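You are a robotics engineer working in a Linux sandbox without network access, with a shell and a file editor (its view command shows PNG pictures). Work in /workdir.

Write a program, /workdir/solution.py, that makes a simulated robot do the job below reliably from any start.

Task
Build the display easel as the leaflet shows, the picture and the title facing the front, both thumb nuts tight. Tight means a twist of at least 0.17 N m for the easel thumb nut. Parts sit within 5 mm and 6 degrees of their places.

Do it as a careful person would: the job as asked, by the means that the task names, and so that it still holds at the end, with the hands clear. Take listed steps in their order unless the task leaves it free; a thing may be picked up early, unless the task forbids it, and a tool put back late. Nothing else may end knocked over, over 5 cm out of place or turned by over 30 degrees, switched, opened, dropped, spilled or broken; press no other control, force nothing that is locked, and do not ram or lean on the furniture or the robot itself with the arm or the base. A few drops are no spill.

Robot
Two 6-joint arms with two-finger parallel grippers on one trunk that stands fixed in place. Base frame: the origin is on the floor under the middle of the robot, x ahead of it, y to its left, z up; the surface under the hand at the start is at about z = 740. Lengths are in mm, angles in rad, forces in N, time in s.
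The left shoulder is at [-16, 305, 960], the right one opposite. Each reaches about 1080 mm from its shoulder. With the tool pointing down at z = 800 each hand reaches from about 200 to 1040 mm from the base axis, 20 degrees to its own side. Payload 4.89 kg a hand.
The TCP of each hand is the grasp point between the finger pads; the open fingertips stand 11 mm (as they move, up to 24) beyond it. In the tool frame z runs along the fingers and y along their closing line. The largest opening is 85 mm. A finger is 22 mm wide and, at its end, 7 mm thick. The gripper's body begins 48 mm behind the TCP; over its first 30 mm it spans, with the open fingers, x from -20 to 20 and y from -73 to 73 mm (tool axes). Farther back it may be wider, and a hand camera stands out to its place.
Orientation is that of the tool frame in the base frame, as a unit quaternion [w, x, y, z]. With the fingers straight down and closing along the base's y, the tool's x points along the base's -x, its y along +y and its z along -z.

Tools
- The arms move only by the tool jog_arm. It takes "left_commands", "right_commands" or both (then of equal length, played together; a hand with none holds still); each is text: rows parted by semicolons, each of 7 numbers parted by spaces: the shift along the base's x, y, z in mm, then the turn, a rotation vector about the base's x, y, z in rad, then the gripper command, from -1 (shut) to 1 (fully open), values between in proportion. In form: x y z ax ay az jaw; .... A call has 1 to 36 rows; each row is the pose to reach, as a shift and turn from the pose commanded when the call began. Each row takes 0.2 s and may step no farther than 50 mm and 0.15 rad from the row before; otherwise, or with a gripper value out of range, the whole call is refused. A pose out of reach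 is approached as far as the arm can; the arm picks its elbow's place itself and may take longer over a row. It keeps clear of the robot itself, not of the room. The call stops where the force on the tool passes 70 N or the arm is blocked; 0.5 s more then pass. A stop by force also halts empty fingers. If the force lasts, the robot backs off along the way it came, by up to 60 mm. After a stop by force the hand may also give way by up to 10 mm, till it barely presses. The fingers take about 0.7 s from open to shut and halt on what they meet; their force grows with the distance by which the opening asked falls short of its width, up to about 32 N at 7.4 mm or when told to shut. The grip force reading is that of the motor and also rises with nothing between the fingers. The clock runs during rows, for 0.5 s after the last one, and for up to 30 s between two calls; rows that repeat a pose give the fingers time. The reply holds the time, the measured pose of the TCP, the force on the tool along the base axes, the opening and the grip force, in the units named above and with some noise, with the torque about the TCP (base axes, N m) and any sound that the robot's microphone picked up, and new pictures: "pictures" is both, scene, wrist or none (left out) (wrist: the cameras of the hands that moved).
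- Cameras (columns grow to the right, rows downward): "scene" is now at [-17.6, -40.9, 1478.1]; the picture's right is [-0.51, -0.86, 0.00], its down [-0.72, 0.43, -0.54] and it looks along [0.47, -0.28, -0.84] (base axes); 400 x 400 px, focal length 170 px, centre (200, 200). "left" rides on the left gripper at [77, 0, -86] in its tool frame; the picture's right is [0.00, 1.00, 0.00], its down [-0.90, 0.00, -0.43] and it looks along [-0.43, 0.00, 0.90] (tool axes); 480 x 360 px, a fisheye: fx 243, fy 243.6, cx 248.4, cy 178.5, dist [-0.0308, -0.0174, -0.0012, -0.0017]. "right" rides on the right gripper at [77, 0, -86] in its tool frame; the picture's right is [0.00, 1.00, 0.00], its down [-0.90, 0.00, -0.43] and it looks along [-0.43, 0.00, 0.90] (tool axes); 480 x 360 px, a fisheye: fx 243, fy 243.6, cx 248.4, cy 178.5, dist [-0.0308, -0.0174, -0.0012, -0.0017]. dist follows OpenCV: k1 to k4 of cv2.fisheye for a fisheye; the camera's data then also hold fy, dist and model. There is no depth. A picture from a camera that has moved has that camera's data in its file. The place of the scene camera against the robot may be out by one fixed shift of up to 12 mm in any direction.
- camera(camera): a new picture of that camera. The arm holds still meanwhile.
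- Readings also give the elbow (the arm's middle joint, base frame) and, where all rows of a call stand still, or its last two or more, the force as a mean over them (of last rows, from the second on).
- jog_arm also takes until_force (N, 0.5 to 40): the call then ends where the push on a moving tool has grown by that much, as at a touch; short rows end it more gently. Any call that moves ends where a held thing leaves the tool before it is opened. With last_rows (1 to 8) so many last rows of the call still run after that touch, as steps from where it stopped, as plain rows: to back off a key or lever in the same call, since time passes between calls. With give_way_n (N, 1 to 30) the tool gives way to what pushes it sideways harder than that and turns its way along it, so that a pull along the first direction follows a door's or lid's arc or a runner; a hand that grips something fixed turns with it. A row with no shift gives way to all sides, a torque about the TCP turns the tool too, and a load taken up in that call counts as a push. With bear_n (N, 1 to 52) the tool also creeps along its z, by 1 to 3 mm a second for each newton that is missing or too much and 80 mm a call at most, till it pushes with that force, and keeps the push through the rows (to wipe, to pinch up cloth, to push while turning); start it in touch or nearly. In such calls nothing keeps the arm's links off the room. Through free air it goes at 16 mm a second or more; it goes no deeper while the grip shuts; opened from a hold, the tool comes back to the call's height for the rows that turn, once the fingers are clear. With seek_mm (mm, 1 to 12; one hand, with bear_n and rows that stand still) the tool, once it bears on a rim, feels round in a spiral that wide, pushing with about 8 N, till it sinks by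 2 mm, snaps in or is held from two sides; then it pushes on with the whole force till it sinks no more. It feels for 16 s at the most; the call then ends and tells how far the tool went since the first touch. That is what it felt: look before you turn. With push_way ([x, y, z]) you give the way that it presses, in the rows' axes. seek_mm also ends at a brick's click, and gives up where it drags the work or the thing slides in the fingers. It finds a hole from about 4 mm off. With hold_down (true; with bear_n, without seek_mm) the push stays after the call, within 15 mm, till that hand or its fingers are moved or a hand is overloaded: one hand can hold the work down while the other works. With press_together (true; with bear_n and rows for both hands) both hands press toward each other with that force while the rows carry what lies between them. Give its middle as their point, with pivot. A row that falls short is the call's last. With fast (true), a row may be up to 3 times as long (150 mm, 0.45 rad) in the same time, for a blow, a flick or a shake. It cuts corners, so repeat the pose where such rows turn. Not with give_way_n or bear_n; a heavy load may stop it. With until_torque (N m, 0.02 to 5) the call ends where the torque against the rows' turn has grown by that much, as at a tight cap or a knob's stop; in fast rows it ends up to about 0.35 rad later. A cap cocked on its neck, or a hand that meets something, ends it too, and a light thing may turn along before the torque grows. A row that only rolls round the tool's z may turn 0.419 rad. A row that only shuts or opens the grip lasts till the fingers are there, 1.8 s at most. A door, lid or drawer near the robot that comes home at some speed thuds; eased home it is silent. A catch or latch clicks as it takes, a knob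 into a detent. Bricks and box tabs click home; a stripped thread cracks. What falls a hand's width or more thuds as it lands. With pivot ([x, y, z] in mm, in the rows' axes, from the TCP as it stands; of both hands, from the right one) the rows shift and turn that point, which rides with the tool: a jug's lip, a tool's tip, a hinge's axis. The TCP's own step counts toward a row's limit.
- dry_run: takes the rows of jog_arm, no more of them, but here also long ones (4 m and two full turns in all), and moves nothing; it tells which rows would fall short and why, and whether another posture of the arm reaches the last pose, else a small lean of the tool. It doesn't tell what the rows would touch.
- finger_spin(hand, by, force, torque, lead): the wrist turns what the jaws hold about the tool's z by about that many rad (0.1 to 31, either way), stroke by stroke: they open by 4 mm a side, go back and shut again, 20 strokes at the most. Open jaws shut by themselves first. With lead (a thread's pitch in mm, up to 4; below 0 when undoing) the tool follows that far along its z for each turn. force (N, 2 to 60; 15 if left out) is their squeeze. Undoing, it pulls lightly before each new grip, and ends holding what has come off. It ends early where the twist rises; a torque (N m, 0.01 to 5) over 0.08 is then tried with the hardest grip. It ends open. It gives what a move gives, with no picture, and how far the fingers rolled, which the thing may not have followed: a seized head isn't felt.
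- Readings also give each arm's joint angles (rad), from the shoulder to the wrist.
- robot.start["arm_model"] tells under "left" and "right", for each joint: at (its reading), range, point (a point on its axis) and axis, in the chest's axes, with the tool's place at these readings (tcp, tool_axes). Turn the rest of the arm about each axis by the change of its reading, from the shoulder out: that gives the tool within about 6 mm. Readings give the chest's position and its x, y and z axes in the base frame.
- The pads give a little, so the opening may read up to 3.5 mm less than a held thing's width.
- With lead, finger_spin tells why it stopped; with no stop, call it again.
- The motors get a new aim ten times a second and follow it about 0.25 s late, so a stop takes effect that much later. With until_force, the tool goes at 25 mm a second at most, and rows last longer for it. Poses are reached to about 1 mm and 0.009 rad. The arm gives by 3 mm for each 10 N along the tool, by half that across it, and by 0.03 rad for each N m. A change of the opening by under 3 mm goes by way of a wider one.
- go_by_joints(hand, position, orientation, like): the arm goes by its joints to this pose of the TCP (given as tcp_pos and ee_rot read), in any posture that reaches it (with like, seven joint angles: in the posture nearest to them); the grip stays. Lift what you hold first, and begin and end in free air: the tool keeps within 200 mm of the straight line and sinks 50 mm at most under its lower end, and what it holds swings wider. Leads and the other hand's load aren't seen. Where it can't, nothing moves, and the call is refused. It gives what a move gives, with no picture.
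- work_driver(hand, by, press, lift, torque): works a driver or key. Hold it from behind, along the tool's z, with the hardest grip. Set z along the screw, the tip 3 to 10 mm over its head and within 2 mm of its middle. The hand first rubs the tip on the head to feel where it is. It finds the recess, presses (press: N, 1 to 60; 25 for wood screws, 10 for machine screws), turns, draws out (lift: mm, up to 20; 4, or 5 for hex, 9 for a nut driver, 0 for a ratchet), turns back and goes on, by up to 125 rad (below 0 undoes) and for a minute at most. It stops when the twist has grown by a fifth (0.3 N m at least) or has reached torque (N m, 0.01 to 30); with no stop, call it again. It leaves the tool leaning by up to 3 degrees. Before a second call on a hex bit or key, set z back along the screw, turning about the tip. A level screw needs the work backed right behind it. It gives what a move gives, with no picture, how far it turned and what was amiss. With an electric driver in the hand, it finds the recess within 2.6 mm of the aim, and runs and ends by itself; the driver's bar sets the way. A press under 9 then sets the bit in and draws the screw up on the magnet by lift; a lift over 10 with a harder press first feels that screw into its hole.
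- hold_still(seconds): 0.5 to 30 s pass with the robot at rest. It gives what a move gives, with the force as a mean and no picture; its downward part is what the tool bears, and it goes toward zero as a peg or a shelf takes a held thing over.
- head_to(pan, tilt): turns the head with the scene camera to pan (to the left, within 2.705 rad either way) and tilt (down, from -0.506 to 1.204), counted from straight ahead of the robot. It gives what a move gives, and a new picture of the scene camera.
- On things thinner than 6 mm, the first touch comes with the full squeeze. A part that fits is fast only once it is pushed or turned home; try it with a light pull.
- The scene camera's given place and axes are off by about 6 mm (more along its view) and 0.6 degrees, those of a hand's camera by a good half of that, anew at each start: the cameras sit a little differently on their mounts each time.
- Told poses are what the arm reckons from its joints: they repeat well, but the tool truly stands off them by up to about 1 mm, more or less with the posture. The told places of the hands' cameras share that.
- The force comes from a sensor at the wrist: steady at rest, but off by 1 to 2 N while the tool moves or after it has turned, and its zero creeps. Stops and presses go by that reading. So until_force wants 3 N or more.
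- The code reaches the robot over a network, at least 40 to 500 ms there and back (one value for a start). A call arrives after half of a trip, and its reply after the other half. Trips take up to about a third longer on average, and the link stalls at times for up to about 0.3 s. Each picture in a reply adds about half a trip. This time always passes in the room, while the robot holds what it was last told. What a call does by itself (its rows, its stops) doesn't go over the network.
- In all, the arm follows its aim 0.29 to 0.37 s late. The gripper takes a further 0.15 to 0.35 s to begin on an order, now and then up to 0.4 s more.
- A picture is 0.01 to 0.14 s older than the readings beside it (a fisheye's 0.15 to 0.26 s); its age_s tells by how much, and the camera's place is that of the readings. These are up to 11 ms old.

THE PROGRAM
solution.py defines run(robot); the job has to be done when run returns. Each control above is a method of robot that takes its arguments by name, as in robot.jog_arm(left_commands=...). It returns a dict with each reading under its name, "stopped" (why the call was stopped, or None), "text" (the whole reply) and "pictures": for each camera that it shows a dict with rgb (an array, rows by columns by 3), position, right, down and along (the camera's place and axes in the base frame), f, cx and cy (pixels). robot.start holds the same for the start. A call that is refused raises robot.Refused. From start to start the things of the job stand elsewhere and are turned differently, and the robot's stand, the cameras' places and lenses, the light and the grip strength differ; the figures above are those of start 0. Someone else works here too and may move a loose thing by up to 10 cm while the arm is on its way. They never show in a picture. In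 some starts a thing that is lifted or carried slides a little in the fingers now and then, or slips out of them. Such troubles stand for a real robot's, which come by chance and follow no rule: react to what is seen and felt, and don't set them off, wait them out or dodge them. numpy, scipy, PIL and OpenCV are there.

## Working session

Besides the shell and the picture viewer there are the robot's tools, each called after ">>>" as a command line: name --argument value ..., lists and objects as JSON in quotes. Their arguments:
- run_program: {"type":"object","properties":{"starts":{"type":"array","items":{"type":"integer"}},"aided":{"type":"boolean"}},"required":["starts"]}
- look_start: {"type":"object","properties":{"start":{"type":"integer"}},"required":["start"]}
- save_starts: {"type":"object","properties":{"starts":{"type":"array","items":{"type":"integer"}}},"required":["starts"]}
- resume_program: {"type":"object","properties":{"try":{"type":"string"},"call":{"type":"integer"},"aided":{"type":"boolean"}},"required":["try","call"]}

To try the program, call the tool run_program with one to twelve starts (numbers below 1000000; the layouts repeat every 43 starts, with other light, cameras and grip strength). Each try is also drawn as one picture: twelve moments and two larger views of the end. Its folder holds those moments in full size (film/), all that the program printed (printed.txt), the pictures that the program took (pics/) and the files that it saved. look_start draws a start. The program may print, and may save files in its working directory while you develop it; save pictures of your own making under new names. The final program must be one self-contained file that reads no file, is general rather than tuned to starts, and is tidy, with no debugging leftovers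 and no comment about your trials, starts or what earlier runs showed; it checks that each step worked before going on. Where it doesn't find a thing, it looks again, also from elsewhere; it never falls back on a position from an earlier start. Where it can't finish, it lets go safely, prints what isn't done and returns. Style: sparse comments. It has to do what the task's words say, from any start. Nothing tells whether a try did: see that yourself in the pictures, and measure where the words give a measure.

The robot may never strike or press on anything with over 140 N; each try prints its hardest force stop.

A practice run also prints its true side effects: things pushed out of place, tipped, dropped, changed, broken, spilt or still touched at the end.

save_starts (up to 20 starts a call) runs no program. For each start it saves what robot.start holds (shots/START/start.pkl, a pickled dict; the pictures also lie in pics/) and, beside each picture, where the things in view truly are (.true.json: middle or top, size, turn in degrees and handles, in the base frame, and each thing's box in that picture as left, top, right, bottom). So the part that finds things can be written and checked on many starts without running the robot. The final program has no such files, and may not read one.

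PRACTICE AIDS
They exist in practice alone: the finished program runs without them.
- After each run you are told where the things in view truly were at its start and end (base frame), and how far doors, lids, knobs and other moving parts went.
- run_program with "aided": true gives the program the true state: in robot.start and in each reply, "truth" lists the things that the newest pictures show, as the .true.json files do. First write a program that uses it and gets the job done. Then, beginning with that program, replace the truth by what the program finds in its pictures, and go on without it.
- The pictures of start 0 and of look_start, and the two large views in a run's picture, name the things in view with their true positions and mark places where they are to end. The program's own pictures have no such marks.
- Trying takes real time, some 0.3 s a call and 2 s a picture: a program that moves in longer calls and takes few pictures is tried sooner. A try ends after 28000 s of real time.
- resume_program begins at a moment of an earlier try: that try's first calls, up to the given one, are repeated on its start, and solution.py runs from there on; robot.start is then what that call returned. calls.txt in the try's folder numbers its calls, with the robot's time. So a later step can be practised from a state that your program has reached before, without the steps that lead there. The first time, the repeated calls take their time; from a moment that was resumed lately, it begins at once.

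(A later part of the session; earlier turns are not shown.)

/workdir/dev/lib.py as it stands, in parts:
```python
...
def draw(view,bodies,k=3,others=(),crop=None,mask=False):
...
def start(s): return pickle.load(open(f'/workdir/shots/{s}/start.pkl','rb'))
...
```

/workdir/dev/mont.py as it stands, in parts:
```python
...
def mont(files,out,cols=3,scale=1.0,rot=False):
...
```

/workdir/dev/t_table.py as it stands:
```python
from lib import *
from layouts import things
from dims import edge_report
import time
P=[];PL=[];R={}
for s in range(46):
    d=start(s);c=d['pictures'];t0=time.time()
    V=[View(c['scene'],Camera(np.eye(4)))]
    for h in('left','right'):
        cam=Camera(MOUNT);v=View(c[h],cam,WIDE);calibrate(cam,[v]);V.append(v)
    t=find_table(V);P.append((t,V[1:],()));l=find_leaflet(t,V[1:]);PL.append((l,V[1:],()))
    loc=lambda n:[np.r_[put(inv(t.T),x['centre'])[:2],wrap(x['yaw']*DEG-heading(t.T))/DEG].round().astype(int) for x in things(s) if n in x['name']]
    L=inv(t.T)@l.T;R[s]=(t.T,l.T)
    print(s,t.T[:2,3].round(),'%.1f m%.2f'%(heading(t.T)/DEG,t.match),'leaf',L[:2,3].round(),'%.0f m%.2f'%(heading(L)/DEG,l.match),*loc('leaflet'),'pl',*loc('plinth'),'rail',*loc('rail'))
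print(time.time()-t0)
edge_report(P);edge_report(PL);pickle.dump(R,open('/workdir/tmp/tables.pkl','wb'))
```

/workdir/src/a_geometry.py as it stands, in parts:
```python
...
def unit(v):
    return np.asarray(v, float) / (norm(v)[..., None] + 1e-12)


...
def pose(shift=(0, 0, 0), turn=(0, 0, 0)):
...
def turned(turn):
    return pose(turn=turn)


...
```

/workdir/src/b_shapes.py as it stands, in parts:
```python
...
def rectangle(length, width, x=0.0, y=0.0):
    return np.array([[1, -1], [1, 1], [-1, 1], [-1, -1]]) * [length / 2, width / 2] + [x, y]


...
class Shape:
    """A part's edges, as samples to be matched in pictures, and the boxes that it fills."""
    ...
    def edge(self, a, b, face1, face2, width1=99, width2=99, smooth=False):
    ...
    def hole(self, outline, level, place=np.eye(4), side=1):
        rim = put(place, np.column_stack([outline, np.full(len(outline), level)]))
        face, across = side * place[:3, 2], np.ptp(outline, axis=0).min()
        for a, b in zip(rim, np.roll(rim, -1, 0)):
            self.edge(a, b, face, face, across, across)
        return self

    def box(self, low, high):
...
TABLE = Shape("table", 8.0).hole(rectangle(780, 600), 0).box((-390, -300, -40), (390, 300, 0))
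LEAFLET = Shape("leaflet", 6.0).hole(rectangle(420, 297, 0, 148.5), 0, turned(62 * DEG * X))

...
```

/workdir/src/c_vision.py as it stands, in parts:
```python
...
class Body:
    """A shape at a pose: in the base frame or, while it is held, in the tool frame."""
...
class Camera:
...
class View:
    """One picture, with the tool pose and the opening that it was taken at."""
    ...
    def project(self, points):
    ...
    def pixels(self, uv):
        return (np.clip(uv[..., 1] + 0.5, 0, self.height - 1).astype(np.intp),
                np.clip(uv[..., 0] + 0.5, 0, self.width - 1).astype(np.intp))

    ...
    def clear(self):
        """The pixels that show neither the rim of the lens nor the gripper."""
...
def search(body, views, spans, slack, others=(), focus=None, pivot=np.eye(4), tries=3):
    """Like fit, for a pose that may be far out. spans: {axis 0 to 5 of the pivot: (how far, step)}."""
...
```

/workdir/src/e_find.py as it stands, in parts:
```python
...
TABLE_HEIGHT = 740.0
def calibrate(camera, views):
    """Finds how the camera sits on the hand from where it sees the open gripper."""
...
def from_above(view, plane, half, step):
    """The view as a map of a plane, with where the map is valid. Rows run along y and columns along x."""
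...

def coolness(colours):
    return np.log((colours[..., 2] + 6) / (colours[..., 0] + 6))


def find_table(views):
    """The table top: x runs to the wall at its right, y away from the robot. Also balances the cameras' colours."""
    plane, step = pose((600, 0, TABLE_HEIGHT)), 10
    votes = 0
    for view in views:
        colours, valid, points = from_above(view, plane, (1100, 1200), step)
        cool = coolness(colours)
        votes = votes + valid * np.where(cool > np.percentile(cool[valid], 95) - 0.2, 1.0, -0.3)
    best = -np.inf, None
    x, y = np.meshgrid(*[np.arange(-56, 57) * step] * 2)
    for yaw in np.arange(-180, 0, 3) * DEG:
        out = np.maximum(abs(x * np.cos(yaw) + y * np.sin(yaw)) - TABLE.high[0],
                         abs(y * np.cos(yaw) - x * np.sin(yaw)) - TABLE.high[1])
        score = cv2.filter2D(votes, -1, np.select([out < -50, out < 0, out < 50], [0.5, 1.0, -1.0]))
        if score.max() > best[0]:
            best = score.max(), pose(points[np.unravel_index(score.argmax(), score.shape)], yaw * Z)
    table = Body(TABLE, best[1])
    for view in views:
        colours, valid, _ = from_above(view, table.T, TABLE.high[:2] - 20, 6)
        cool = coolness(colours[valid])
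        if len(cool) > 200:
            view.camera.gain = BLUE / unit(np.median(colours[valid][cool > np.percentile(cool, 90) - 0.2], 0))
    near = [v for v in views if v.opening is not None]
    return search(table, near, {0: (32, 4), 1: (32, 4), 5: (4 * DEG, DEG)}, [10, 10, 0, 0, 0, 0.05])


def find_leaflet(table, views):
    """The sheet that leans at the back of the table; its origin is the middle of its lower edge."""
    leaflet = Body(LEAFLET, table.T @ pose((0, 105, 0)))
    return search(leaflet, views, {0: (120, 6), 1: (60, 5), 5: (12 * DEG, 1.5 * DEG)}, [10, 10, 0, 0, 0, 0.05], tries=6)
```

```bash
cd /workdir && cat dev/base0.py dev/mont.py dev/ba.py dev/dims.py && ls runs/006_start17 runs/006_start17/pics | head -60 && cat shots/3/pics/000_scene.true.json | head -60
```

```text
import numpy as np, cv2, pickle, json
from scipy.spatial.transform import Rotation as Rot
CAM_P=np.array([77.,0,-86]); CA=np.arcsin(0.43)
CAM_R=np.array([[0,1,0],[-np.cos(CA),0,-np.sin(CA)],[-np.sin(CA),0,np.cos(CA)]]).T
def unit(v): v=np.array(v,float); return v/np.linalg.norm(v)
def qmat(q): return Rot.from_quat([q[1],q[2],q[3],q[0]]).as_matrix()
def rz(a): return Rot.from_rotvec([0,0,a]).as_matrix()
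def rv(v): return Rot.from_rotvec(v).as_matrix()
DOWN=np.diag([-1.,1,-1])
def cam_pose(pos,along,right):
    a=unit(along); r=unit(np.array(right)-a*np.dot(a,right)); d=np.cross(a,r)
    R=np.column_stack([r,d,a])@CAM_R.T
    return np.array(pos)-R@CAM_P,R
class Arm:
    def __init__(s,robot,h):
        s.robot,s.h=robot,h; s.r=robot.start
        s.p=np.array(s.r[h+'_tcp_pos']); s.R=qmat(s.r[h+'_ee_rot']); s.jaw=1.
    def meas(s): return np.array(s.r[s.h+'_tcp_pos']),qmat(s.r[s.h+'_ee_rot'])
    def move(s,p=None,R=None,jaw=None,step=45,hold=0,**kw):
        p=s.p if p is None else np.array(p,float); R=s.R if R is None else R
        if jaw is not None: s.jaw=jaw
        d=p-s.p; w=Rot.from_matrix(R@s.R.T).as_rotvec()
        n=max(1,int(np.ceil(max(np.linalg.norm(d)/step,np.linalg.norm(w)/.14))))
        rows=[list(d*min(k,n)/n)+list(w*min(k,n)/n)+[s.jaw] for k in range(1,n+1+hold)]
        s.r=s.robot.jog_arm(**{s.h+'_commands':'; '.join(' '.join('%.5f'%v for v in r) for r in rows)},**kw)
        s.p,s.R=p,R
        if s.r['stopped']: print('STOP',s.r['stopped']); s.p,s.R=s.meas()
        return s.r
import sys,cv2,numpy as np
def mont(files,out,cols=3,scale=1.0,rot=False):
    ims=[cv2.imread(f) if isinstance(f,str) else f for f in files]
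    if rot: ims=[i[::-1,::-1] for i in ims]
    ims=[cv2.resize(i,None,fx=scale,fy=scale,interpolation=cv2.INTER_CUBIC if scale>1 else cv2.INTER_AREA) for i in ims]
    h=max(i.shape[0] for i in ims);w=max(i.shape[1] for i in ims)
    rows=(len(ims)+cols-1)//cols
    M=np.zeros((rows*h,cols*w,3),np.uint8)
    for k,i in enumerate(ims):
        i=i.copy()
        if isinstance(files[k],str): cv2.putText(i,'/'.join(files[k].split('/')[-3:]).replace('pics/','')[-30:],(3,12),0,.4,(0,255,255))
        M[k//cols*h:k//cols*h+i.shape[0],k%cols*w:k%cols*w+i.shape[1]]=i
    cv2.imwrite(out,M)
if __name__=='__main__':
    mont(sys.argv[5:],sys.argv[1],int(sys.argv[2]),float(sys.argv[3]),int(sys.argv[4]))
from lib import *
def truth_bodies(T):
    B=[]
    for t in T:
        s=NAMES.get(t['name'])
        if s is None: continue
        R=turned(Z*t['yaw']*DEG)
        if s is POST: R=R@turned(-X*np.pi/2)
        B.append(Body(s,pose(t['centre'])@R@pose(-s.middle)))
    return B
def ba(bodies,views,cam,reaches,vslack=0,others=(),verbose=True):
    nb=len(bodies);n=6+1+3*nb+6*len(views)
    acc=np.zeros(n)
    for reach in reaches:
        O=[(i,j,Outline(b,v,list(bodies)+list(others))) for i,b in enumerate(bodies) for j,v in enumerate(views)]
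        O=[x for x in O if len(x[2].points)]
        for i,j,o in O:o.find_edges(reach)
        for it in range(2):
            P=np.r_[[1e-2]*3,[1e2]*3,1e-2,[1e-3,1e-3,1]*nb,([1/(vslack**2+1e-9)]*3+[1/((vslack/500)**2+1e-14)]*3)*len(views)]
            H=np.diag(P);g=np.zeros(n);g[7+3*nb:]=-(P*acc)[7+3*nb:];R=[];W=[]
            for i,j,o in O:
                m=o.misses();w=o.weights*o.sharp/(1+(m/(.3*reach))**2)**1.5
                J=np.hstack([-o.lever(o.view.eye),o.gradient[:,2:],o.lever(pose(o.body.middle))[:,[0,1,5]],-o.lever(pose(o.view.tool[:3,3]))])
                ix=np.r_[0:7,7+3*i:10+3*i,7+3*nb+6*j:13+3*nb+6*j]
                H[np.ix_(ix,ix)]+=J.T@(J*w[:,None]);g[ix]+=J.T@(w*m);R.append(m);W.append(o.weights*o.sharp)
            d=np.linalg.solve(H,g);acc+=d
            cam.mount=cam.mount@nudge(d[:6])
            for i,b in enumerate(bodies): b.T=pose([d[7+3*i],d[8+3*i],d[6]])@about(b.middle,Z*d[9+3*i])@b.T
            for j,v in enumerate(views): e=d[7+3*nb+6*j:13+3*nb+6*j];v.tool=pose(e[:3])@about(v.tool[:3,3],e[3:])@v.tool
            for i,j,o in O:o.trace()
        for v in views: v._clear=None
        R=np.concatenate(R);W=np.concatenate(W)
    D=inv(MOUNT)@cam.mount
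    if verbose: print('mad %.3f in1 %.3f'%(np.median(abs(R[W>.5])),W[abs(R)<1].sum()/W.sum()),'mount',cam.mount[:3,3],rotvec(D)/DEG,'dz %.2f'%bodies[0].T[2,3])
    return O,acc[7+3*nb:].reshape(-1,6)
if __name__=='__main__':
  T,out=pickle.load(open('/workdir/runs/006_start17/survey.pkl','rb'))
  for mode in('cam','tcp'):
    cam=Camera(MOUNT);cam.mount=pose([2.5,2.5,0])@MOUNT
    V=[View(r['pictures']['right'],cam,85.2) for t,r in out if not r['stopped'] and 'reach' not in r['text']]
    if mode=='tcp':
        for v,r in zip(V,[r for t,r in out if not r['stopped'] and 'reach' not in r['text']]): v.tool[:3,3]=r['right_tcp_pos']
    B=[b for b in truth_bodies(T) if b.shape in(PLINTH,POST,RAIL,NUT,WASHER)]
    ba(B,V,cam,(14,10,8,6,4,3,2,2))
  O,e=ba(B,V,cam,(2,2,2),.3);print(e[:,:3].std(0),e[:,3:].std(0)/DEG)
  pickle.dump((cam.mount,[v.tool for v in V],[b.T for b in B]),open('/workdir/tmp/ba17.pkl','wb'))
  mont([draw(V[k],B,2,mask=True) for k in(1,3,6,28)],'/workdir/tmp/a.png',2,.9)
from lib import *
from ba import truth_bodies
def edge_report(pairs,minw=6):
    "pairs: list of (body,views,others) of one shape"
    sh=pairs[0][0].shape;S=sh.samples
    key=np.round(np.c_[S[:,3:12],S[:,:3]-S[:,3:6]*(S[:,:3]*S[:,3:6]).sum(1)[:,None]],2)+0.
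    u,first,ids=np.unique(key,axis=0,return_index=True,return_inverse=True)
    H=np.zeros((len(u),3,3));g=np.zeros((len(u),3));W=np.zeros(len(u))
    for b,V,others in pairs:
      for v in V:
        o=Outline(b,v,others)
        if not len(o.points): continue
        o.find_edges(3);m=o.misses();w=o.weights*o.sharp/(1+(m/2)**2)**1.5
        gl=o.gradient@b.place(v)[:3,:3]
        for p,gi,mi,wi in zip(o.points,gl,m,w):
            k=ids[np.argmin(norm(S[:,:3]-p))];H[k]+=wi*np.outer(gi,gi);g[k]+=wi*gi*mi;W[k]+=wi
    print(sh.name)
    for k in np.argsort(first):
        if W[k]>minw: print('  ',S[ids==k,:3].mean(0),'t',np.argmax(abs(u[k,:3])),'d',np.linalg.solve(H[k]+np.eye(3)*np.trace(H[k])*.02,g[k]),'w%.0f'%W[k])
def radial_report(pairs,rings):
    for (r,z,x0) in rings:
        a=c=0
        for b,V,others in pairs:
          for v in V:
            o=Outline(b,v,others,lambda p:(abs(np.hypot(abs(p[:,0])-x0,p[:,1])-r)<.5)&(p[:,2]>z[0])&(p[:,2]<z[1]))
            if not len(o.points): continue
            o.find_edges(3);m=o.misses();w=o.weights*o.sharp/(1+(m/2)**2)**1.5
            j=((o.gradient@b.place(v)[:3,:3])*unit((o.points-np.sign(o.points[:,:1])*X*x0)*[1,1,0])).sum(1);a+=(w*j*m).sum();c+=(w*j*j).sum()
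        print(pairs[0][0].shape.name,'ring',r,z,'dia %.2f'%(2*(r+a/(c+1e-9))))
if __name__=='__main__':
    T,out=pickle.load(open('/workdir/runs/006_start17/survey.pkl','rb'))
    mount,tools,BT=pickle.load(open('/workdir/tmp/ba17.pkl','rb'));cam=Camera(MOUNT);cam.mount=mount
    K=[k for k,(t,r) in enumerate(out) if not r['stopped'] and 'reach' not in r['text']]
    V={k:View(out[k][1]['pictures']['right'],cam,85.2) for k in K}
    for k,t in zip(K,tools): V[k].tool=raised(t,740-BT[0][2,3])
    B=truth_bodies(T);B2=truth_bodies(out[27][1]['truth']);P={}
    for b,ks,O in [(b,[k for k in K if k<17 or b.shape not in(LEDGE,CLAMP,TITLE)],B) for b in B]+[(b,[k for k in K if k>=27],B2) for b in B2 if b.shape in(TITLE,LEDGE,CLAMP)]:
        if b.shape is TITLE: b.T=b.T@turned(Z*np.pi)
        vs=[V[k] for k in ks if norm(V[k].eye[:3,3]-b.middle)<260]
        if not vs: continue
        fit(b,vs,[3,3,3,0,0,.1] if b.shape is not POST else [3,3,3,0,.1,0],O);P.setdefault(b.shape,[]).append((b,vs,O))
        print(b.shape.name,b.middle,'%.2f'%b.match,end='; ')
    print()
    for s in(PLINTH,POST,PEG,TITLE): edge_report(P[s],8)
    radial_report(P[NUT],[(12.25,(13.9,15),0),(12.25,(1,13),0),(3,(13,15),0)]);radial_report(P[WASHER],[(11,(5.9,7),0),(3.3,(5,7),0)]);radial_report(P[POST],[(2.5,(212,236),0)]);radial_report(P[RAIL],[(4,(11,13),88)])
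    mont([draw(V[k],[P[s][i][0]],7,crop=310) for k,s,i in((8,PEG,0),(9,PEG,0),(28,TITLE,1),(6,POST,0),(30,NUT,0),(14,TITLE,0))],'/workdir/tmp/a.png',3,.8)
runs/006_start17:
calls.txt
film
film.png
pics
printed.txt
solution.py
survey.pkl

runs/006_start17/pics:
000_left.json
000_left.png
000_right.json
000_right.png
000_scene.json
000_scene.png
005_right.json
005_right.png
006_right.json
006_right.png
007_right.json
007_right.png
009_right.json
009_right.png
013_right.json
013_right.png
014_right.json
014_right.png
015_right.json
015_right.png
017_right.json
017_right.png
021_right.json
021_right.png
022_right.json
022_right.png
024_right.json
024_right.png
028_right.json
028_right.png
029_right.json
029_right.png
030_right.json
030_right.png
039_right.json
039_right.png
041_right.json
041_right.png
042_right.json
042_right.png
046_right.json
046_right.png
047_right.json
047_right.png
049_right.json
049_right.png
052_right.json
052_right.png
054_right.json
054_right.png
{"time_s": 0.0, "things": [{"name": "weighted easel plinth", "centre": [647.0, -428.0, 755.0], "size": [230.0, 110.0, 30.0], "yaw": 102.0, "tilt": 0, "foot_top_z": [740.0, 770.0], "box": [193, 164, 231, 192]}, {"name": "easel post", "centre": [604.0, -235.0, 748.0], "size": [16.0, 16.0, 237.0], "yaw": -89.0, "tilt": 90, "foot_top_z": [740.0, 756.0], "box": [180, 180, 197, 208]}, {"name": "tusk peg", "centre": [459.0, -318.0, 745.0], "size": [20.0, 46.0, 10.0], "yaw": -48.0, "tilt": 0, "foot_top_z": [740.0, 750.0]}, {"name": "thick washer", "centre": [515.0, -149.0, 743.0], "size": [22.0, 22.0, 6.0], "yaw": 13.0, "tilt": 0, "foot_top_z": [740.0, 746.0]}, {"name": "easel post", "centre": [589.0, -195.0, 748.0], "size": [16.0, 16.0, 237.0], "yaw": -90.0, "tilt": 90, "foot_top_z": [740.0, 756.0], "box": [175,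 184, 191, 213]}, {"name": "tusk peg", "centre": [402.0, -433.0, 745.0], "size": [20.0, 46.0, 10.0], "yaw": 131.0, "tilt": 0, "foot_top_z": [740.0, 750.0]}, {"name": "thick washer", "centre": [533.0, -330.0, 743.0], "size": [22.0, 22.0, 6.0], "yaw": -73.0, "tilt": 0, "foot_top_z": [740.0, 746.0]}, {"name": "wide picture ledge", "centre": [560.0, -604.0, 748.0], "size": [216.0, 44.0, 16.0], "yaw": 4.0, "tilt": 0, "foot_top_z": [740.0, 756.0], "box": [230, 167, 257, 191]}, {"name": "display picture", "centre": [649.0, -139.0, 796.0], "size": [140.0, 16.0, 100.0], "yaw": 7.0, "tilt": 0, "foot_top_z": [746.0, 846.0], "box": [160, 174, 176, 201]}, {"name": "clamp bar", "centre": [591.0, -677.0, 748.0], "size": [208.0, 30.0, 16.0], "yaw": 3.0, "tilt": 0, "foot_top_z": [740.0, 756.0], "box": [238, 162, 262, 183]}, {"name": "head rail", "centre": [561.0, -750.0, 746.0], "size": [208.0, 24.0, 12.0], "yaw": 8.0, "tilt": 0, "foot_top_z": [740.0, 752.0], "box": [248, 162, 270, 179]}, {"name": "sloped title block", "centre": [537.0, -411.0, 750.0], "size": [64.0, 18.0, 20.0], "yaw": -81.0, "tilt": 0, "foot_top_z": [740.0, 760.0], "box": [213, 186, 223, 194]}, {"name": "easel thumb nut", "centre": [475.0, -431.0, 747.0], "size": [25.0, 25.0, 14.0], "yaw": 54.0, "tilt": 0, "foot_top_z": [740.0, 754.0]}, {"name": "easel thumb nut", "centre": [504.0, -515.0, 747.0], "size": [25.0, 25.0, 14.0], "yaw": 120.0, "tilt": 0, "foot_top_z": [740.0, 754.0]}, {"name": "grooved picture block", "centre": [649.0, -139.0, 749.0], "size": [100.0, 50.0, 18.0], "yaw": 7.0, "tilt": 0, "foot_top_z": [740.0, 758.0], "box": [162, 188, 177, 201]}]}
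```

View /workdir/runs/008_start17/film.png

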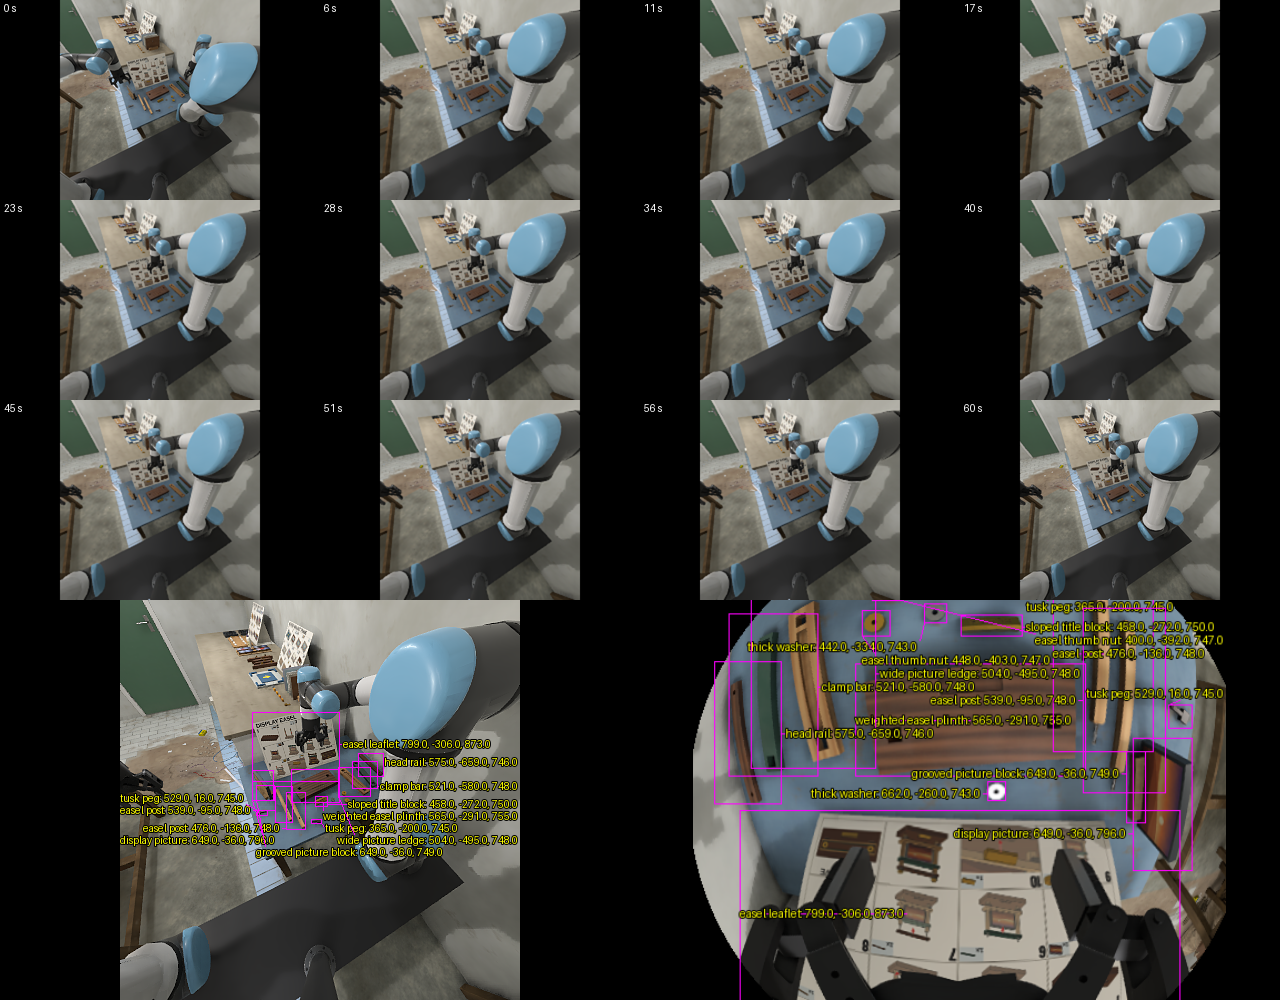

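```bash
cd /workdir && ls runs/005_start0/pics/*.png pics; cat runs/005_start0/solution.py | tail -30; cat runs/005_start0/printed.txt | tail -30
```

```text
runs/005_start0/pics/000_left.png
runs/005_start0/pics/000_right.png
runs/005_start0/pics/000_scene.png
runs/005_start0/pics/002_right.png
runs/005_start0/pics/003_right.png
runs/005_start0/pics/005_right.png
runs/005_start0/pics/006_right.png
runs/005_start0/pics/007_right.png
runs/005_start0/pics/008_right.png
runs/005_start0/pics/010_right.png
runs/005_start0/pics/011_right.png
runs/005_start0/pics/012_right.png
runs/005_start0/pics/014_right.png
runs/005_start0/pics/015_right.png
runs/005_start0/pics/016_right.png
runs/005_start0/pics/018_right.png
runs/005_start0/pics/019_right.png
runs/005_start0/pics/020_right.png
runs/005_start0/pics/021_right.png

pics:
    a=unit(along); r=unit(np.array(right)-a*np.dot(a,right)); d=np.cross(a,r)
    R=np.column_stack([r,d,a])@CAM_R.T
    return np.array(pos)-R@CAM_P,R
class Arm:
    def __init__(s,robot,h):
        s.robot,s.h=robot,h; s.r=robot.start
        s.p=np.array(s.r[h+'_tcp_pos']); s.R=qmat(s.r[h+'_ee_rot']); s.jaw=1.
    def meas(s): return np.array(s.r[s.h+'_tcp_pos']),qmat(s.r[s.h+'_ee_rot'])
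    def move(s,p=None,R=None,jaw=None,step=45,hold=0,**kw):
        p=s.p if p is None else np.array(p,float); R=s.R if R is None else R
        if jaw is not None: s.jaw=jaw
        d=p-s.p; w=Rot.from_matrix(R@s.R.T).as_rotvec()
        n=max(1,int(np.ceil(max(np.linalg.norm(d)/step,np.linalg.norm(w)/.14))))
        rows=[list(d*min(k,n)/n)+list(w*min(k,n)/n)+[s.jaw] for k in range(1,n+1+hold)]
        s.r=s.robot.jog_arm(**{s.h+'_commands':'; '.join(' '.join('%.5f'%v for v in r) for r in rows)},**kw)
        s.p,s.R=p,R
        if s.r['stopped']: print('STOP',s.r['stopped']); s.p,s.R=s.meas()
        return s.r
def run(robot):
    L,A=Arm(robot,'left'),Arm(robot,'right')
    print([m for m in dir(robot) if not m.startswith('_')])
    r=L.move([450,300,1050]); print(r['text']); print({k:v for k,v in r.items() if k not in('text','pictures')})
    yaw=np.radians(3); Z=rz(yaw)
    n=Z@np.array([-.87,0,.5]); up=Z@np.array([.5,0,.87]); left=Z@np.array([0,1.,0])
    c=np.array([665,-286,873.])
    p,R=cam_pose(c+n*300,-n,left); r=A.move(p,R,hold=2,pictures='wrist'); print(r['text'])
    for v in(85,0,-70):
        for u in(160,80,0,-80,-160):
            p,R=cam_pose(c+n*160+up*(v+25)+left*u,-n,left); A.move(p,R,hold=2,pictures='wrist')
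    p,R=cam_pose(c+n*300,-n,left); A.move(p,R)
right_joint angles: [-0.543, -0.588, 0.0, 2.176, 1.592, 1.571, -0.541]
right_elbow: [-137.9, -292.0, 1314.2]
left joints allow a turn about the tool's z of: [2.967, -2.967]
chest position: [-0.1, 0.0, 960.0]
chest axes: [[1.0, 0.0001, 0.0], [-0.0001, 1.0, -0.0001], [0.0, 0.0001, 1.0]]
head pan, tilt: [-0.539, 0.995]
{'stopped': None, 'time_s': 2.5, 'left_tcp_pos': [449.6, 299.8, 1050.2], 'left_ee_rot': [0.001, 0.0, 1.0, -0.002], 'left_ft_force': [0.0, -0.7, 0.0], 'left_moment': [0.12, 0.02, 0.0], 'left_grip_width': 85.2, 'left_grasp_force': 0.1, 'left_joint angles': [-0.038, -0.236, 0.0, 2.016, 1.782, 1.566, -0.038], 'left_elbow': [-39.1, 409.0, 1372.9], 'right_tcp_pos': [349.0, -437.9, 1064.6], 'right_ee_rot': [0.001, 0.001, 1.0, 0.0], 'right_ft_force': [0.2, -0.4, 0.3], 'right_moment': [0.06, 0.01, 0.01], 'right_grip_width': 85.2, 'right_grasp_force': 0.1, 'right_joint angles': [-0.543, -0.588, 0.0, 2.176, 1.592, 1.571, -0.541], 'right_elbow': [-137.9, -292.0, 1314.2], "left joints allow a turn about the tool's z of": [2.967, -2.967], 'chest position': [-0.1, 0.0, 960.0], 'chest axes': [[1.0, 0.0001, 0.0], [-0.0001, 1.0, -0.0001], [0.0, 0.0001, 1.0]], 'head pan, tilt': [-0.539, 0.995], 'truth': [{'name': 'weighted easel plinth', 'centre': [481.0, -324.0, 755.0], 'size': [230.0, 110.0, 30.0], 'yaw': -92.0, 'tilt': 0, 'foot_top_z': [740.0, 770.0]}, {'name': 'easel post', 'centre': [442.0, -163.0, 748.0], 'size': [16.0, 16.0, 237.0], 'yaw': -82.0, 'tilt': 90, 'foot_top_z': [740.0, 756.0]}, {'name': 'tusk peg', 'centre': [368.0, -244.0, 745.0], 'size': [20.0, 46.0, 10.0], 'yaw': 67.0, 'tilt': 0, 'foot_top_z': [740.0, 750.0]}, {'name': 'thick washer', 'centre': [258.0, -72.0, 743.0], 'size': [22.0, 22.0, 6.0], 'yaw': -149.0, 'tilt':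 0, 'foot_top_z': [740.0, 746.0]}, {'name': 'easel post', 'centre': [430.0, -92.0, 748.0], 'size': [16.0, 16.0, 237.0], 'yaw': -85.0, 'tilt': 90, 'foot_top_z': [740.0, 756.0]}, {'name': 'tusk peg', 'centre': [330.0, -523.0, 745.0], 'size': [20.0, 46.0, 10.0], 'yaw': -8.0, 'tilt': 0, 'foot_top_z': [740.0, 750.0]}, {'name': 'thick washer', 'centre': [285.0, -238.0, 743.0], 'size': [22.0, 22.0, 6.0], 'yaw': 87.0, 'tilt': 0, 'foot_top_z': [740.0, 746.0]}, {'name': 'wide picture ledge', 'centre': [229.0, -372.0, 748.0], 'size': [216.0, 44.0, 16.0], 'yaw': 90.0, 'tilt': 0, 'foot_top_z': [740.0, 756.0]}, {'name': 'display picture', 'centre': [456.0, 6.0, 796.0], 'size': [140.0, 16.0, 100.0], 'yaw': 16.0, 'tilt': 0, 'foot_top_z': [746.0, 846.0]}, {'name': 'clamp bar', 'centre': [434.0, -590.0, 748.0], 'size': [208.0, 30.0, 16.0], 'yaw': -3.0, 'tilt': 0, 'foot_top_z': [740.0, 756.0]}, {'name': 'head rail', 'centre': [420.0, -653.0, 746.0], 'size': [208.0, 24.0, 12.0], 'yaw': -7.0, 'tilt': 0, 'foot_top_z': [740.0, 752.0]}, {'name': 'sloped title block', 'centre': [321.0, -352.0, 750.0], 'size': [64.0, 18.0, 20.0], 'yaw': -121.0, 'tilt': 0, 'foot_top_z': [740.0, 760.0]}, {'name': 'easel thumb nut', 'centre': [400.0, -503.0, 747.0], 'size': [25.0, 25.0, 14.0], 'yaw': 127.0, 'tilt': 0, 'foot_top_z': [740.0, 754.0]}, {'name': 'easel thumb nut', 'centre': [380.0, -413.0, 747.0], 'size': [25.0, 25.0, 14.0], 'yaw': -113.0, 'tilt': 0, 'foot_top_z': [740.0, 754.0]}, {'name': 'grooved picture block', 'centre': [456.0, 6.0, 749.0], 'size': [100.0, 50.0, 18.0], 'yaw': 16.0, 'tilt': 0, 'foot_top_z': [740.0, 758.0]}, {'name': 'easel leaflet', 'centre': [685.0, -285.0, 873.0], 'size': [420.0, 193.0, 265.0], 'yaw': -87.0, 'tilt': 0, 'foot_top_z': [740.0, 1005.0]}]}
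time_s: 4.9
left_tcp_pos: [449.9, 299.7, 1050.2]
left_ee_rot: [0.0, 0.0, 1.0, 0.0]
left_ft_force: [0.4, -0.3, -0.3]
left_mean force: [-0.01, -0.49, -0.27]
left_moment: [0.05, 0.06, 0.0]
left_grip_width: 85.2
left_grasp_force: 0.1
left_joint angles: [-0.035, -0.232, 0.0, 2.012, 1.78, 1.571, -0.035]
left_elbow: [-37.9, 410.0, 1373.9]
right_tcp_pos: [516.3, -293.9, 995.5]
right_ee_rot: [0.297, -0.026, 0.954, 0.008]
right_ft_force: [0.0, -2.2, 1.2]
right_mean force: [0.91, -1.86, 1.69]
right_moment: [0.2, 0.08, 0.09]
right_grip_width: 85.2
right_grasp_force: 0.0
right_joint angles: [-0.049, -0.188, 0.0, 2.417, 2.831, 1.513, -0.084]
right_elbow: [-20.1, -409.1, 1377.0]
right joints allow a turn about the tool's z of: [3.142, -2.967]
chest position: [0.0, -0.1, 960.0]
chest axes: [[1.0, 0.0, 0.0], [0.0, 1.0, 0.0], [0.0, 0.0, 1.0]]
head pan, tilt: [-0.539, 0.995]
```

```bash
cd /workdir && python3 dev/mont.py tmp/a.png 1 2.4 1 runs/005_start0/pics/002_right.png
```

```text
(no output)
```

View /workdir/tmp/a.png

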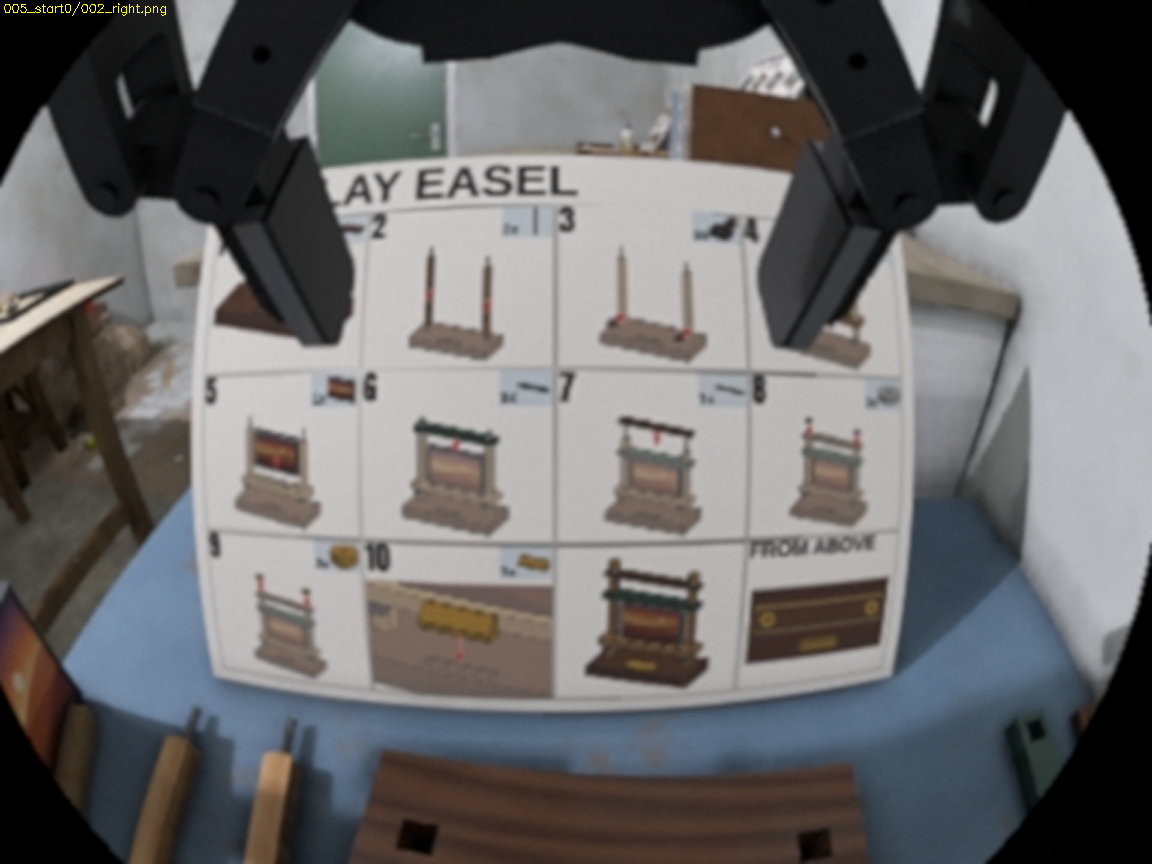

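```bash
cd /workdir/dev && cat > t1.py <<'E'
from lib import *
ims=[]
for s in (2,36,40):
    d=start(s);c=d['pictures']
    V=[View(c['scene'],Camera(np.eye(4)))]
    for h in('left','right'):
        cam=Camera(MOUNT);v=View(c[h],cam,WIDE);calibrate(cam,[v]);V.append(v)
    t=find_table(V);l=find_leaflet(t,V[1:])
    ims+=[draw(v,[t,l],1) for v in V]
mont(ims,'/workdir/tmp/a.png',3,.9)
E
python3 t1.py
```

```text
(no output)
```

View /workdir/tmp/a.png

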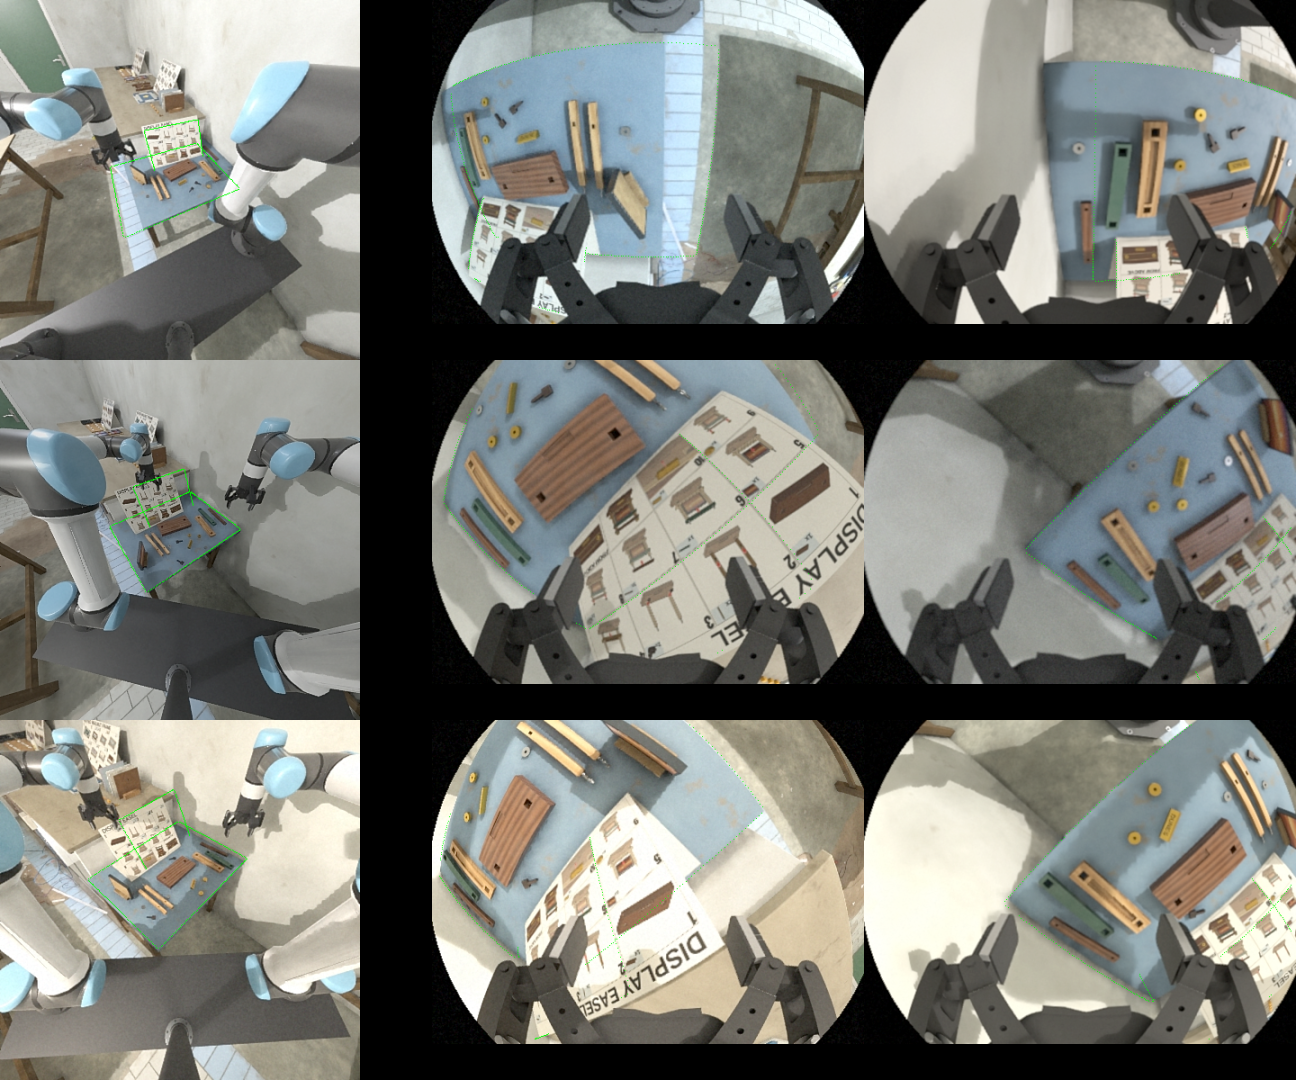

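```bash
cd /workdir && python3 - <<'E'
import re
p='src/e_find.py';s=open(p).read()
i=s.index('def coolness');
s=s[:i]+'''def coolness(colours):
    return np.log((colours[..., 2] + 6) / (colours[..., 0] + 6))


def bluest(views, poses, blue, other):
    """The pose at which the points in blue best show the table's colour, and their mates in other do not."""
    score = 0
    for view in views:
        tint = np.clip(1.5 - abs(coolness(cv2.blur(view.colours, (3, 3))) - coolness(200 * BLUE)) / 0.2, 0, 1)
        a, b = (view.pixels(view.project(put(poses, points))) for points in (blue, other))
        score = score + ((tint[a] - tint[b]) * view.clear[a] * view.clear[b]).sum(1)
    return poses[score.argmax()]


def scatter(x, y, yaw):
    """All level poses on a grid; each argument is (how far, step)."""
    grid = np.array(list(itertools.product(*[np.arange(-far, far + by / 2, by) for far, by in (x, y, yaw)])))
    return pose(grid * [1, 1, 0], grid * Z)


def find_table(views):
    """The table top: x runs to the wall at its right, y away from the robot. Also balances the cameras' colours."""
    plane, step = pose((600, 0, TABLE_HEIGHT)), 10
    votes = 0
    for view in views:
        colours, valid, points = from_above(view, plane, (1100, 1200), step)
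        cool = coolness(colours)
        votes = votes + valid * np.where(cool > np.percentile(cool[valid], 95) - 0.2, 1.0, -0.3)
    best = -np.inf, None
    x, y = np.meshgrid(*[np.arange(-56, 57) * step] * 2)
    for yaw in np.arange(-180, 0, 3) * DEG:
        out = np.maximum(abs(x * np.cos(yaw) + y * np.sin(yaw)) - TABLE.high[0],
                         abs(y * np.cos(yaw) - x * np.sin(yaw)) - TABLE.high[1])
        score = cv2.filter2D(votes, -1, np.select([out < -50, out < 0, out < 50], [0.5, 1.0, -1.0]))
        if score.max() > best[0]:
            best = score.max(), pose(points[np.unravel_index(score.argmax(), score.shape)], yaw * Z)
    for view in views:
        colours, valid, _ = from_above(view, best[1], TABLE.high[:2] - [100, 20], 6)
        cool = coolness(colours[valid])
        if len(cool) > 200:
            view.camera.gain = BLUE / unit(np.median(colours[valid][cool > np.percentile(cool, 90) - 0.2], 0))
    rim = TABLE.samples[::3, :3]
    out = 16 * np.cross(TABLE.samples[::3, 3:6], Z)
    table = Body(TABLE, bluest(views, best[1] @ scatter((140, 10), (60, 10), (3 * DEG, DEG)), rim - out, rim + out))
    return search(table, views[1:], {0: (24, 4), 1: (24, 4), 5: (3 * DEG, DEG)}, [10, 10, 0, 0, 0, 0.05])


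def find_leaflet(table, views):
    """The sheet that leans at the back of the table; its origin is the middle of its lower edge."""
    lean = turned(LEAFLET_LEAN * X)
    low = LEAFLET.samples[LEAFLET.samples[:, 1] < 90]
    rim, out = put(lean, low[:, :3]), put(lean, 8 * np.cross(low[:, 3:6], Z))
    poses = table.T @ pose((0, 105, 0)) @ scatter((170, 10), (70, 7), (12 * DEG, 2 * DEG))
    leaflet = Body(LEAFLET, bluest(views, poses, rim + out, rim - out) @ lean)
    return search(leaflet, views, {0: (8, 2), 1: (8, 2), 5: (2 * DEG, DEG)}, [10, 10, 0, 0, 0, 0.05], pivot=inv(lean))
'''
open(p,'w').write(s)
p='src/b_shapes.py';s=open(p).read()
s=s.replace('LEAFLET = Shape("leaflet", 6.0).hole(rectangle(420, 297, 0, 148.5), 0, turned(62 * DEG * X))','LEAFLET = Shape("leaflet", 6.0).hole(rectangle(420, 297, 0, 148.5), 0).box((-214, 0, -110), (214, 301, 4))\nLEAFLET_LEAN = 62 * DEG')
open(p,'w').write(s)
E
cd dev && python3 t_table.py 2>&1 | head -60
```

```text
0 [ 499. -324.] -90.0 m0.45 leaf [-35.  93.] 3 m0.68 [-39 186   3] pl [  0 -18  -2] rail [329 -79  83]
1 [690.  16.] -45.1 m0.66 leaf [-20. 100.] 3 m0.61 [-26 193   3] pl [-23 -36   5] rail [316 -50  87]
2 [ 650. -375.] -90.0 m0.63 leaf [ 14. 102.] -1 m0.87 pl [-25   4  10] rail [294  85  91]
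3 [ 652. -424.] -90.0 m0.66 leaf [ -7. 100.] 1 m0.75 pl [   4   -5 -168] rail [326 -91  98]
4 [ 551. -373.] -89.7 m0.63 leaf [-48.  82.] 0 m0.78 [-47 176   0] pl [-30 -25 167] rail [ 278   87 -101]
5 [676. 102.] -44.9 m0.56 leaf [-1. 99.] 3 m0.65 [ -6 187   3] pl [-19 -46   5] rail [309 -30  83]
6 [ 549. -342.] -90.0 m0.45 leaf [-15. 102.] -1 m0.82 [-13 200  -1] pl [20 -5  0] rail [ 351 -131  -95]
7 [691. 159.] -45.0 m0.70 leaf [42. 93.] 1 m0.58 [ 41 182   3] pl [  8 -12   3] rail [335 -66  93]
8 [676. 174.] -44.9 m0.61 leaf [ 2. 91.] -2 m0.82 [  3 186  -2] pl [27 -8  8] rail [350 -57  96]
9 [677. 171.] -44.8 m0.66 leaf [62. 92.] 3 m0.62 [ 56 182   3] pl [ 31 -15   2] rail [336  16  88]
10 [677. 102.] -45.0 m0.71 leaf [55. 97.] 0 m0.57 [ 53 191   0] pl [ 31 -23   6] rail [348  21  92]
11 [ 599. -325.] -89.8 m0.60 leaf [-20. 103.] 0 m0.78 [-20 192   1] pl [-15 -19  13] rail [309  23  81]
12 [ 549. -363.] -89.9 m0.62 leaf [-35. 105.] -1 m0.89 [-33 198  -1] pl [10  3  9] rail [ 346 -125   98]
13 [ 652. -425.] -89.9 m0.63 leaf [-34.  85.] 1 m0.59 pl [  15   -9 -178] rail [ 328 -118   92]
14 [ 650. -376.] -89.9 m0.63 leaf [-10. 106.] -0 m0.84 pl [ -6 -18  -5] rail [ 224 -205  174]
15 [725. 123.] -45.0 m0.55 leaf [-65. 105.] 1 m0.91 [-76 198   1] pl [-11 -21 -21] rail [ 290 -100   97]
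16 [ 499. -274.] -89.4 m0.39 leaf [-41.  80.] -4 m0.71 [-37 181  -3] pl [ 19 -60  -1] rail [323 -19  86]
17 [ 597. -326.] -89.8 m0.51 leaf [-22. 111.] -2 m0.80 [-19 202  -1] pl [-35 -32   6] rail [333 -23  93]
18 [677.  31.] -44.7 m0.58 leaf [ 3. 94.] 3 m0.80 [ -3 190   3] pl [ 28 -13  10] rail [325 -79  79]
19 [728. 121.] -45.1 m0.58 leaf [ -4. 107.] 1 m0.85 [  0 197   1] pl [-27 -56 175] rail [339 -86 -90]
20 [ 601. -311.] -89.8 m0.46 leaf [54. 99.] -0 m0.61 [ 55 199   0] pl [ 10 -17 -15] rail [326   3  81]
21 [ 649. -313.] -91.2 m0.44 leaf [16. 91.] 1 m0.60 pl [  8 -16 161] rail [317 -99  92]
22 [ 651. -277.] -90.0 m0.68 leaf [44. 98.] 3 m0.65 [ 35 185   4] pl [ -13  -31 -180] rail [ 320 -159   87]
23 [684.  91.] -45.3 m0.56 leaf [  4. 106.] -0 m0.67 [  4 201  -1] pl [ -4 -41  -3] rail [306 -78  92]
24 [ 651. -423.] -89.8 m0.66 leaf [-80.  97.] 2 m0.70 pl [-23 -32  15] rail [317 -80  83]
25 [ 701. -324.] -89.8 m0.63 leaf [-57.  93.] -1 m0.88 pl [-1 -4  6] rail [ 324 -132   91]
26 [ 650. -421.] -90.1 m0.70 leaf [-94.  83.] 0 m0.79 pl [-13  -3   7] rail [326   1  80]
27 [674. 174.] -45.0 m0.68 leaf [-10.  94.] -3 m0.77 [ -4 191  -3] pl [10 -6 -8] rail [322  -8 100]
28 [ 599. -327.] -90.1 m0.61 leaf [  8. 100.] -3 m0.65 [ 11 190  -3] pl [-22 -58   0] rail [319 -35  82]
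29 [ 650. -352.] -89.8 m0.56 leaf [23. 85.] -3 m0.65 pl [ 49 -31  14] rail [397 -88  93]
30 [ 601. -325.] -90.0 m0.66 leaf [-31.  92.] 2 m0.70 [-32 187   2] pl [-21 -28  -1] rail [307   8  84]
31 [678. 173.] -44.8 m0.63 leaf [ 53. 100.] -0 m0.71 [ 53 195   0] pl [  8 -37   0] rail [336  17  92]
32 [ 650. -275.] -90.1 m0.66 leaf [-29. 100.] -1 m1.00 [-26 196  -2] pl [ -23   -6 -180] rail [319 -46  97]
33 [697. 158.] -44.7 m0.48 leaf [-4. 97.] -0 m0.74 [ -6 188  -1] pl [-19 -37 -18] rail [ 322 -116   87]
34 [ 601. -304.] -90.1 m0.65 leaf [10. 99.] 3 m0.83 [  7 194   2] pl [23 -8 -4] rail [339 -88  85]
35 [ 697. -315.] -90.0 m0.63 leaf [-22.  89.] -1 m0.88 pl [18  3 -1] rail [328  57  83]
36 [675. 171.] -44.4 m0.59 leaf [-51. 111.] -1 m0.60 [-45 201   0] pl [  8   9 -11] rail [343 -95  83]
37 [717.  62.] -45.2 m0.68 leaf [-22.  91.] 2 m0.87 [-26 183   1] pl [-14 -25  -2] rail [ 197 -271    8]
38 [ 551. -317.] -89.9 m0.60 leaf [ -2. 102.] -0 m0.75 [ -1 193   0] pl [-30 -45   3] rail [ 342 -112   77]
39 [ 550. -364.] -90.2 m0.53 leaf [-70. 102.] 2 m0.73 [-71 197   1] pl [ 10 -31   2] rail [347 -30  89]
40 [687.  18.] -45.1 m0.64 leaf [-12. 102.] -1 m0.59 [ -9 195   0] pl [  6 -46   2] rail [325 -87  96]
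41 [674. 174.] -45.1 m0.69 leaf [ 13. 107.] 0 m0.89 [ 11 201   0] pl [ 24 -42   5] rail [340  10  87]
42 [ 653. -326.] -90.0 m0.69 leaf [ -2. 109.] 1 m0.75 pl [ -9 -19 -17] rail [329 -61  84]
43 [ 501. -327.] -90.1 m0.57 leaf [-36.  88.] 3 m0.63 [-42 184   3] pl [ -3 -20  -2] rail [326 -80  83]
44 [686.  20.] -45.1 m0.54 leaf [-18.  99.] 3 m0.93 [-21 193   3] pl [-17 -36   5] rail [322 -50  87]
45 [ 652. -355.] -90.3 m0.55 leaf [ 33. 104.] -2 m0.78 pl [-4  2 10] rail [314  85  91]
1.0660457611083984
table
   [390.  -0.   0.] t 1 d [ 0.43 -0.   -1.7 ] w1925
   [  0. 300.   0.] t 0 d [-0.   -0.05 -0.5 ] w1603
   [-390.    0.    0.] t 1 d [0.14 0.   0.38] w2499
   [  -0. -300.    0.] t 0 d [-0.    0.13 -0.89] w4395
leaflet
   [210.  148.5   0. ] t 1 d [ 0.33 -0.    0.22] w1270
   [  0. 297.   0.] t 0 d [0.   0.33 2.1 ] w74
   [-210.   148.5    0. ] t 1 d [-0.19  0.    0.29] w1144
   [-0.  0.  0.] t 0 d [0.   0.78 0.93] w3385
```

```bash
cd /workdir/dev && sed -i 's/(2,36,40)/(29,45,21)/' t1.py && sed -i "s/ims+=.*/ims+=[draw(v,[t,l],1) for v in V[1:]]+[np.dstack([(255*np.clip(1.5 - abs(coolness(cv2.blur(V[2].colours, (3, 3))) - coolness(200 * BLUE)) \/ 0.2, 0, 1)).astype(np.uint8)]*3)]/" t1.py && python3 t1.py
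```

```text
(no output)
```

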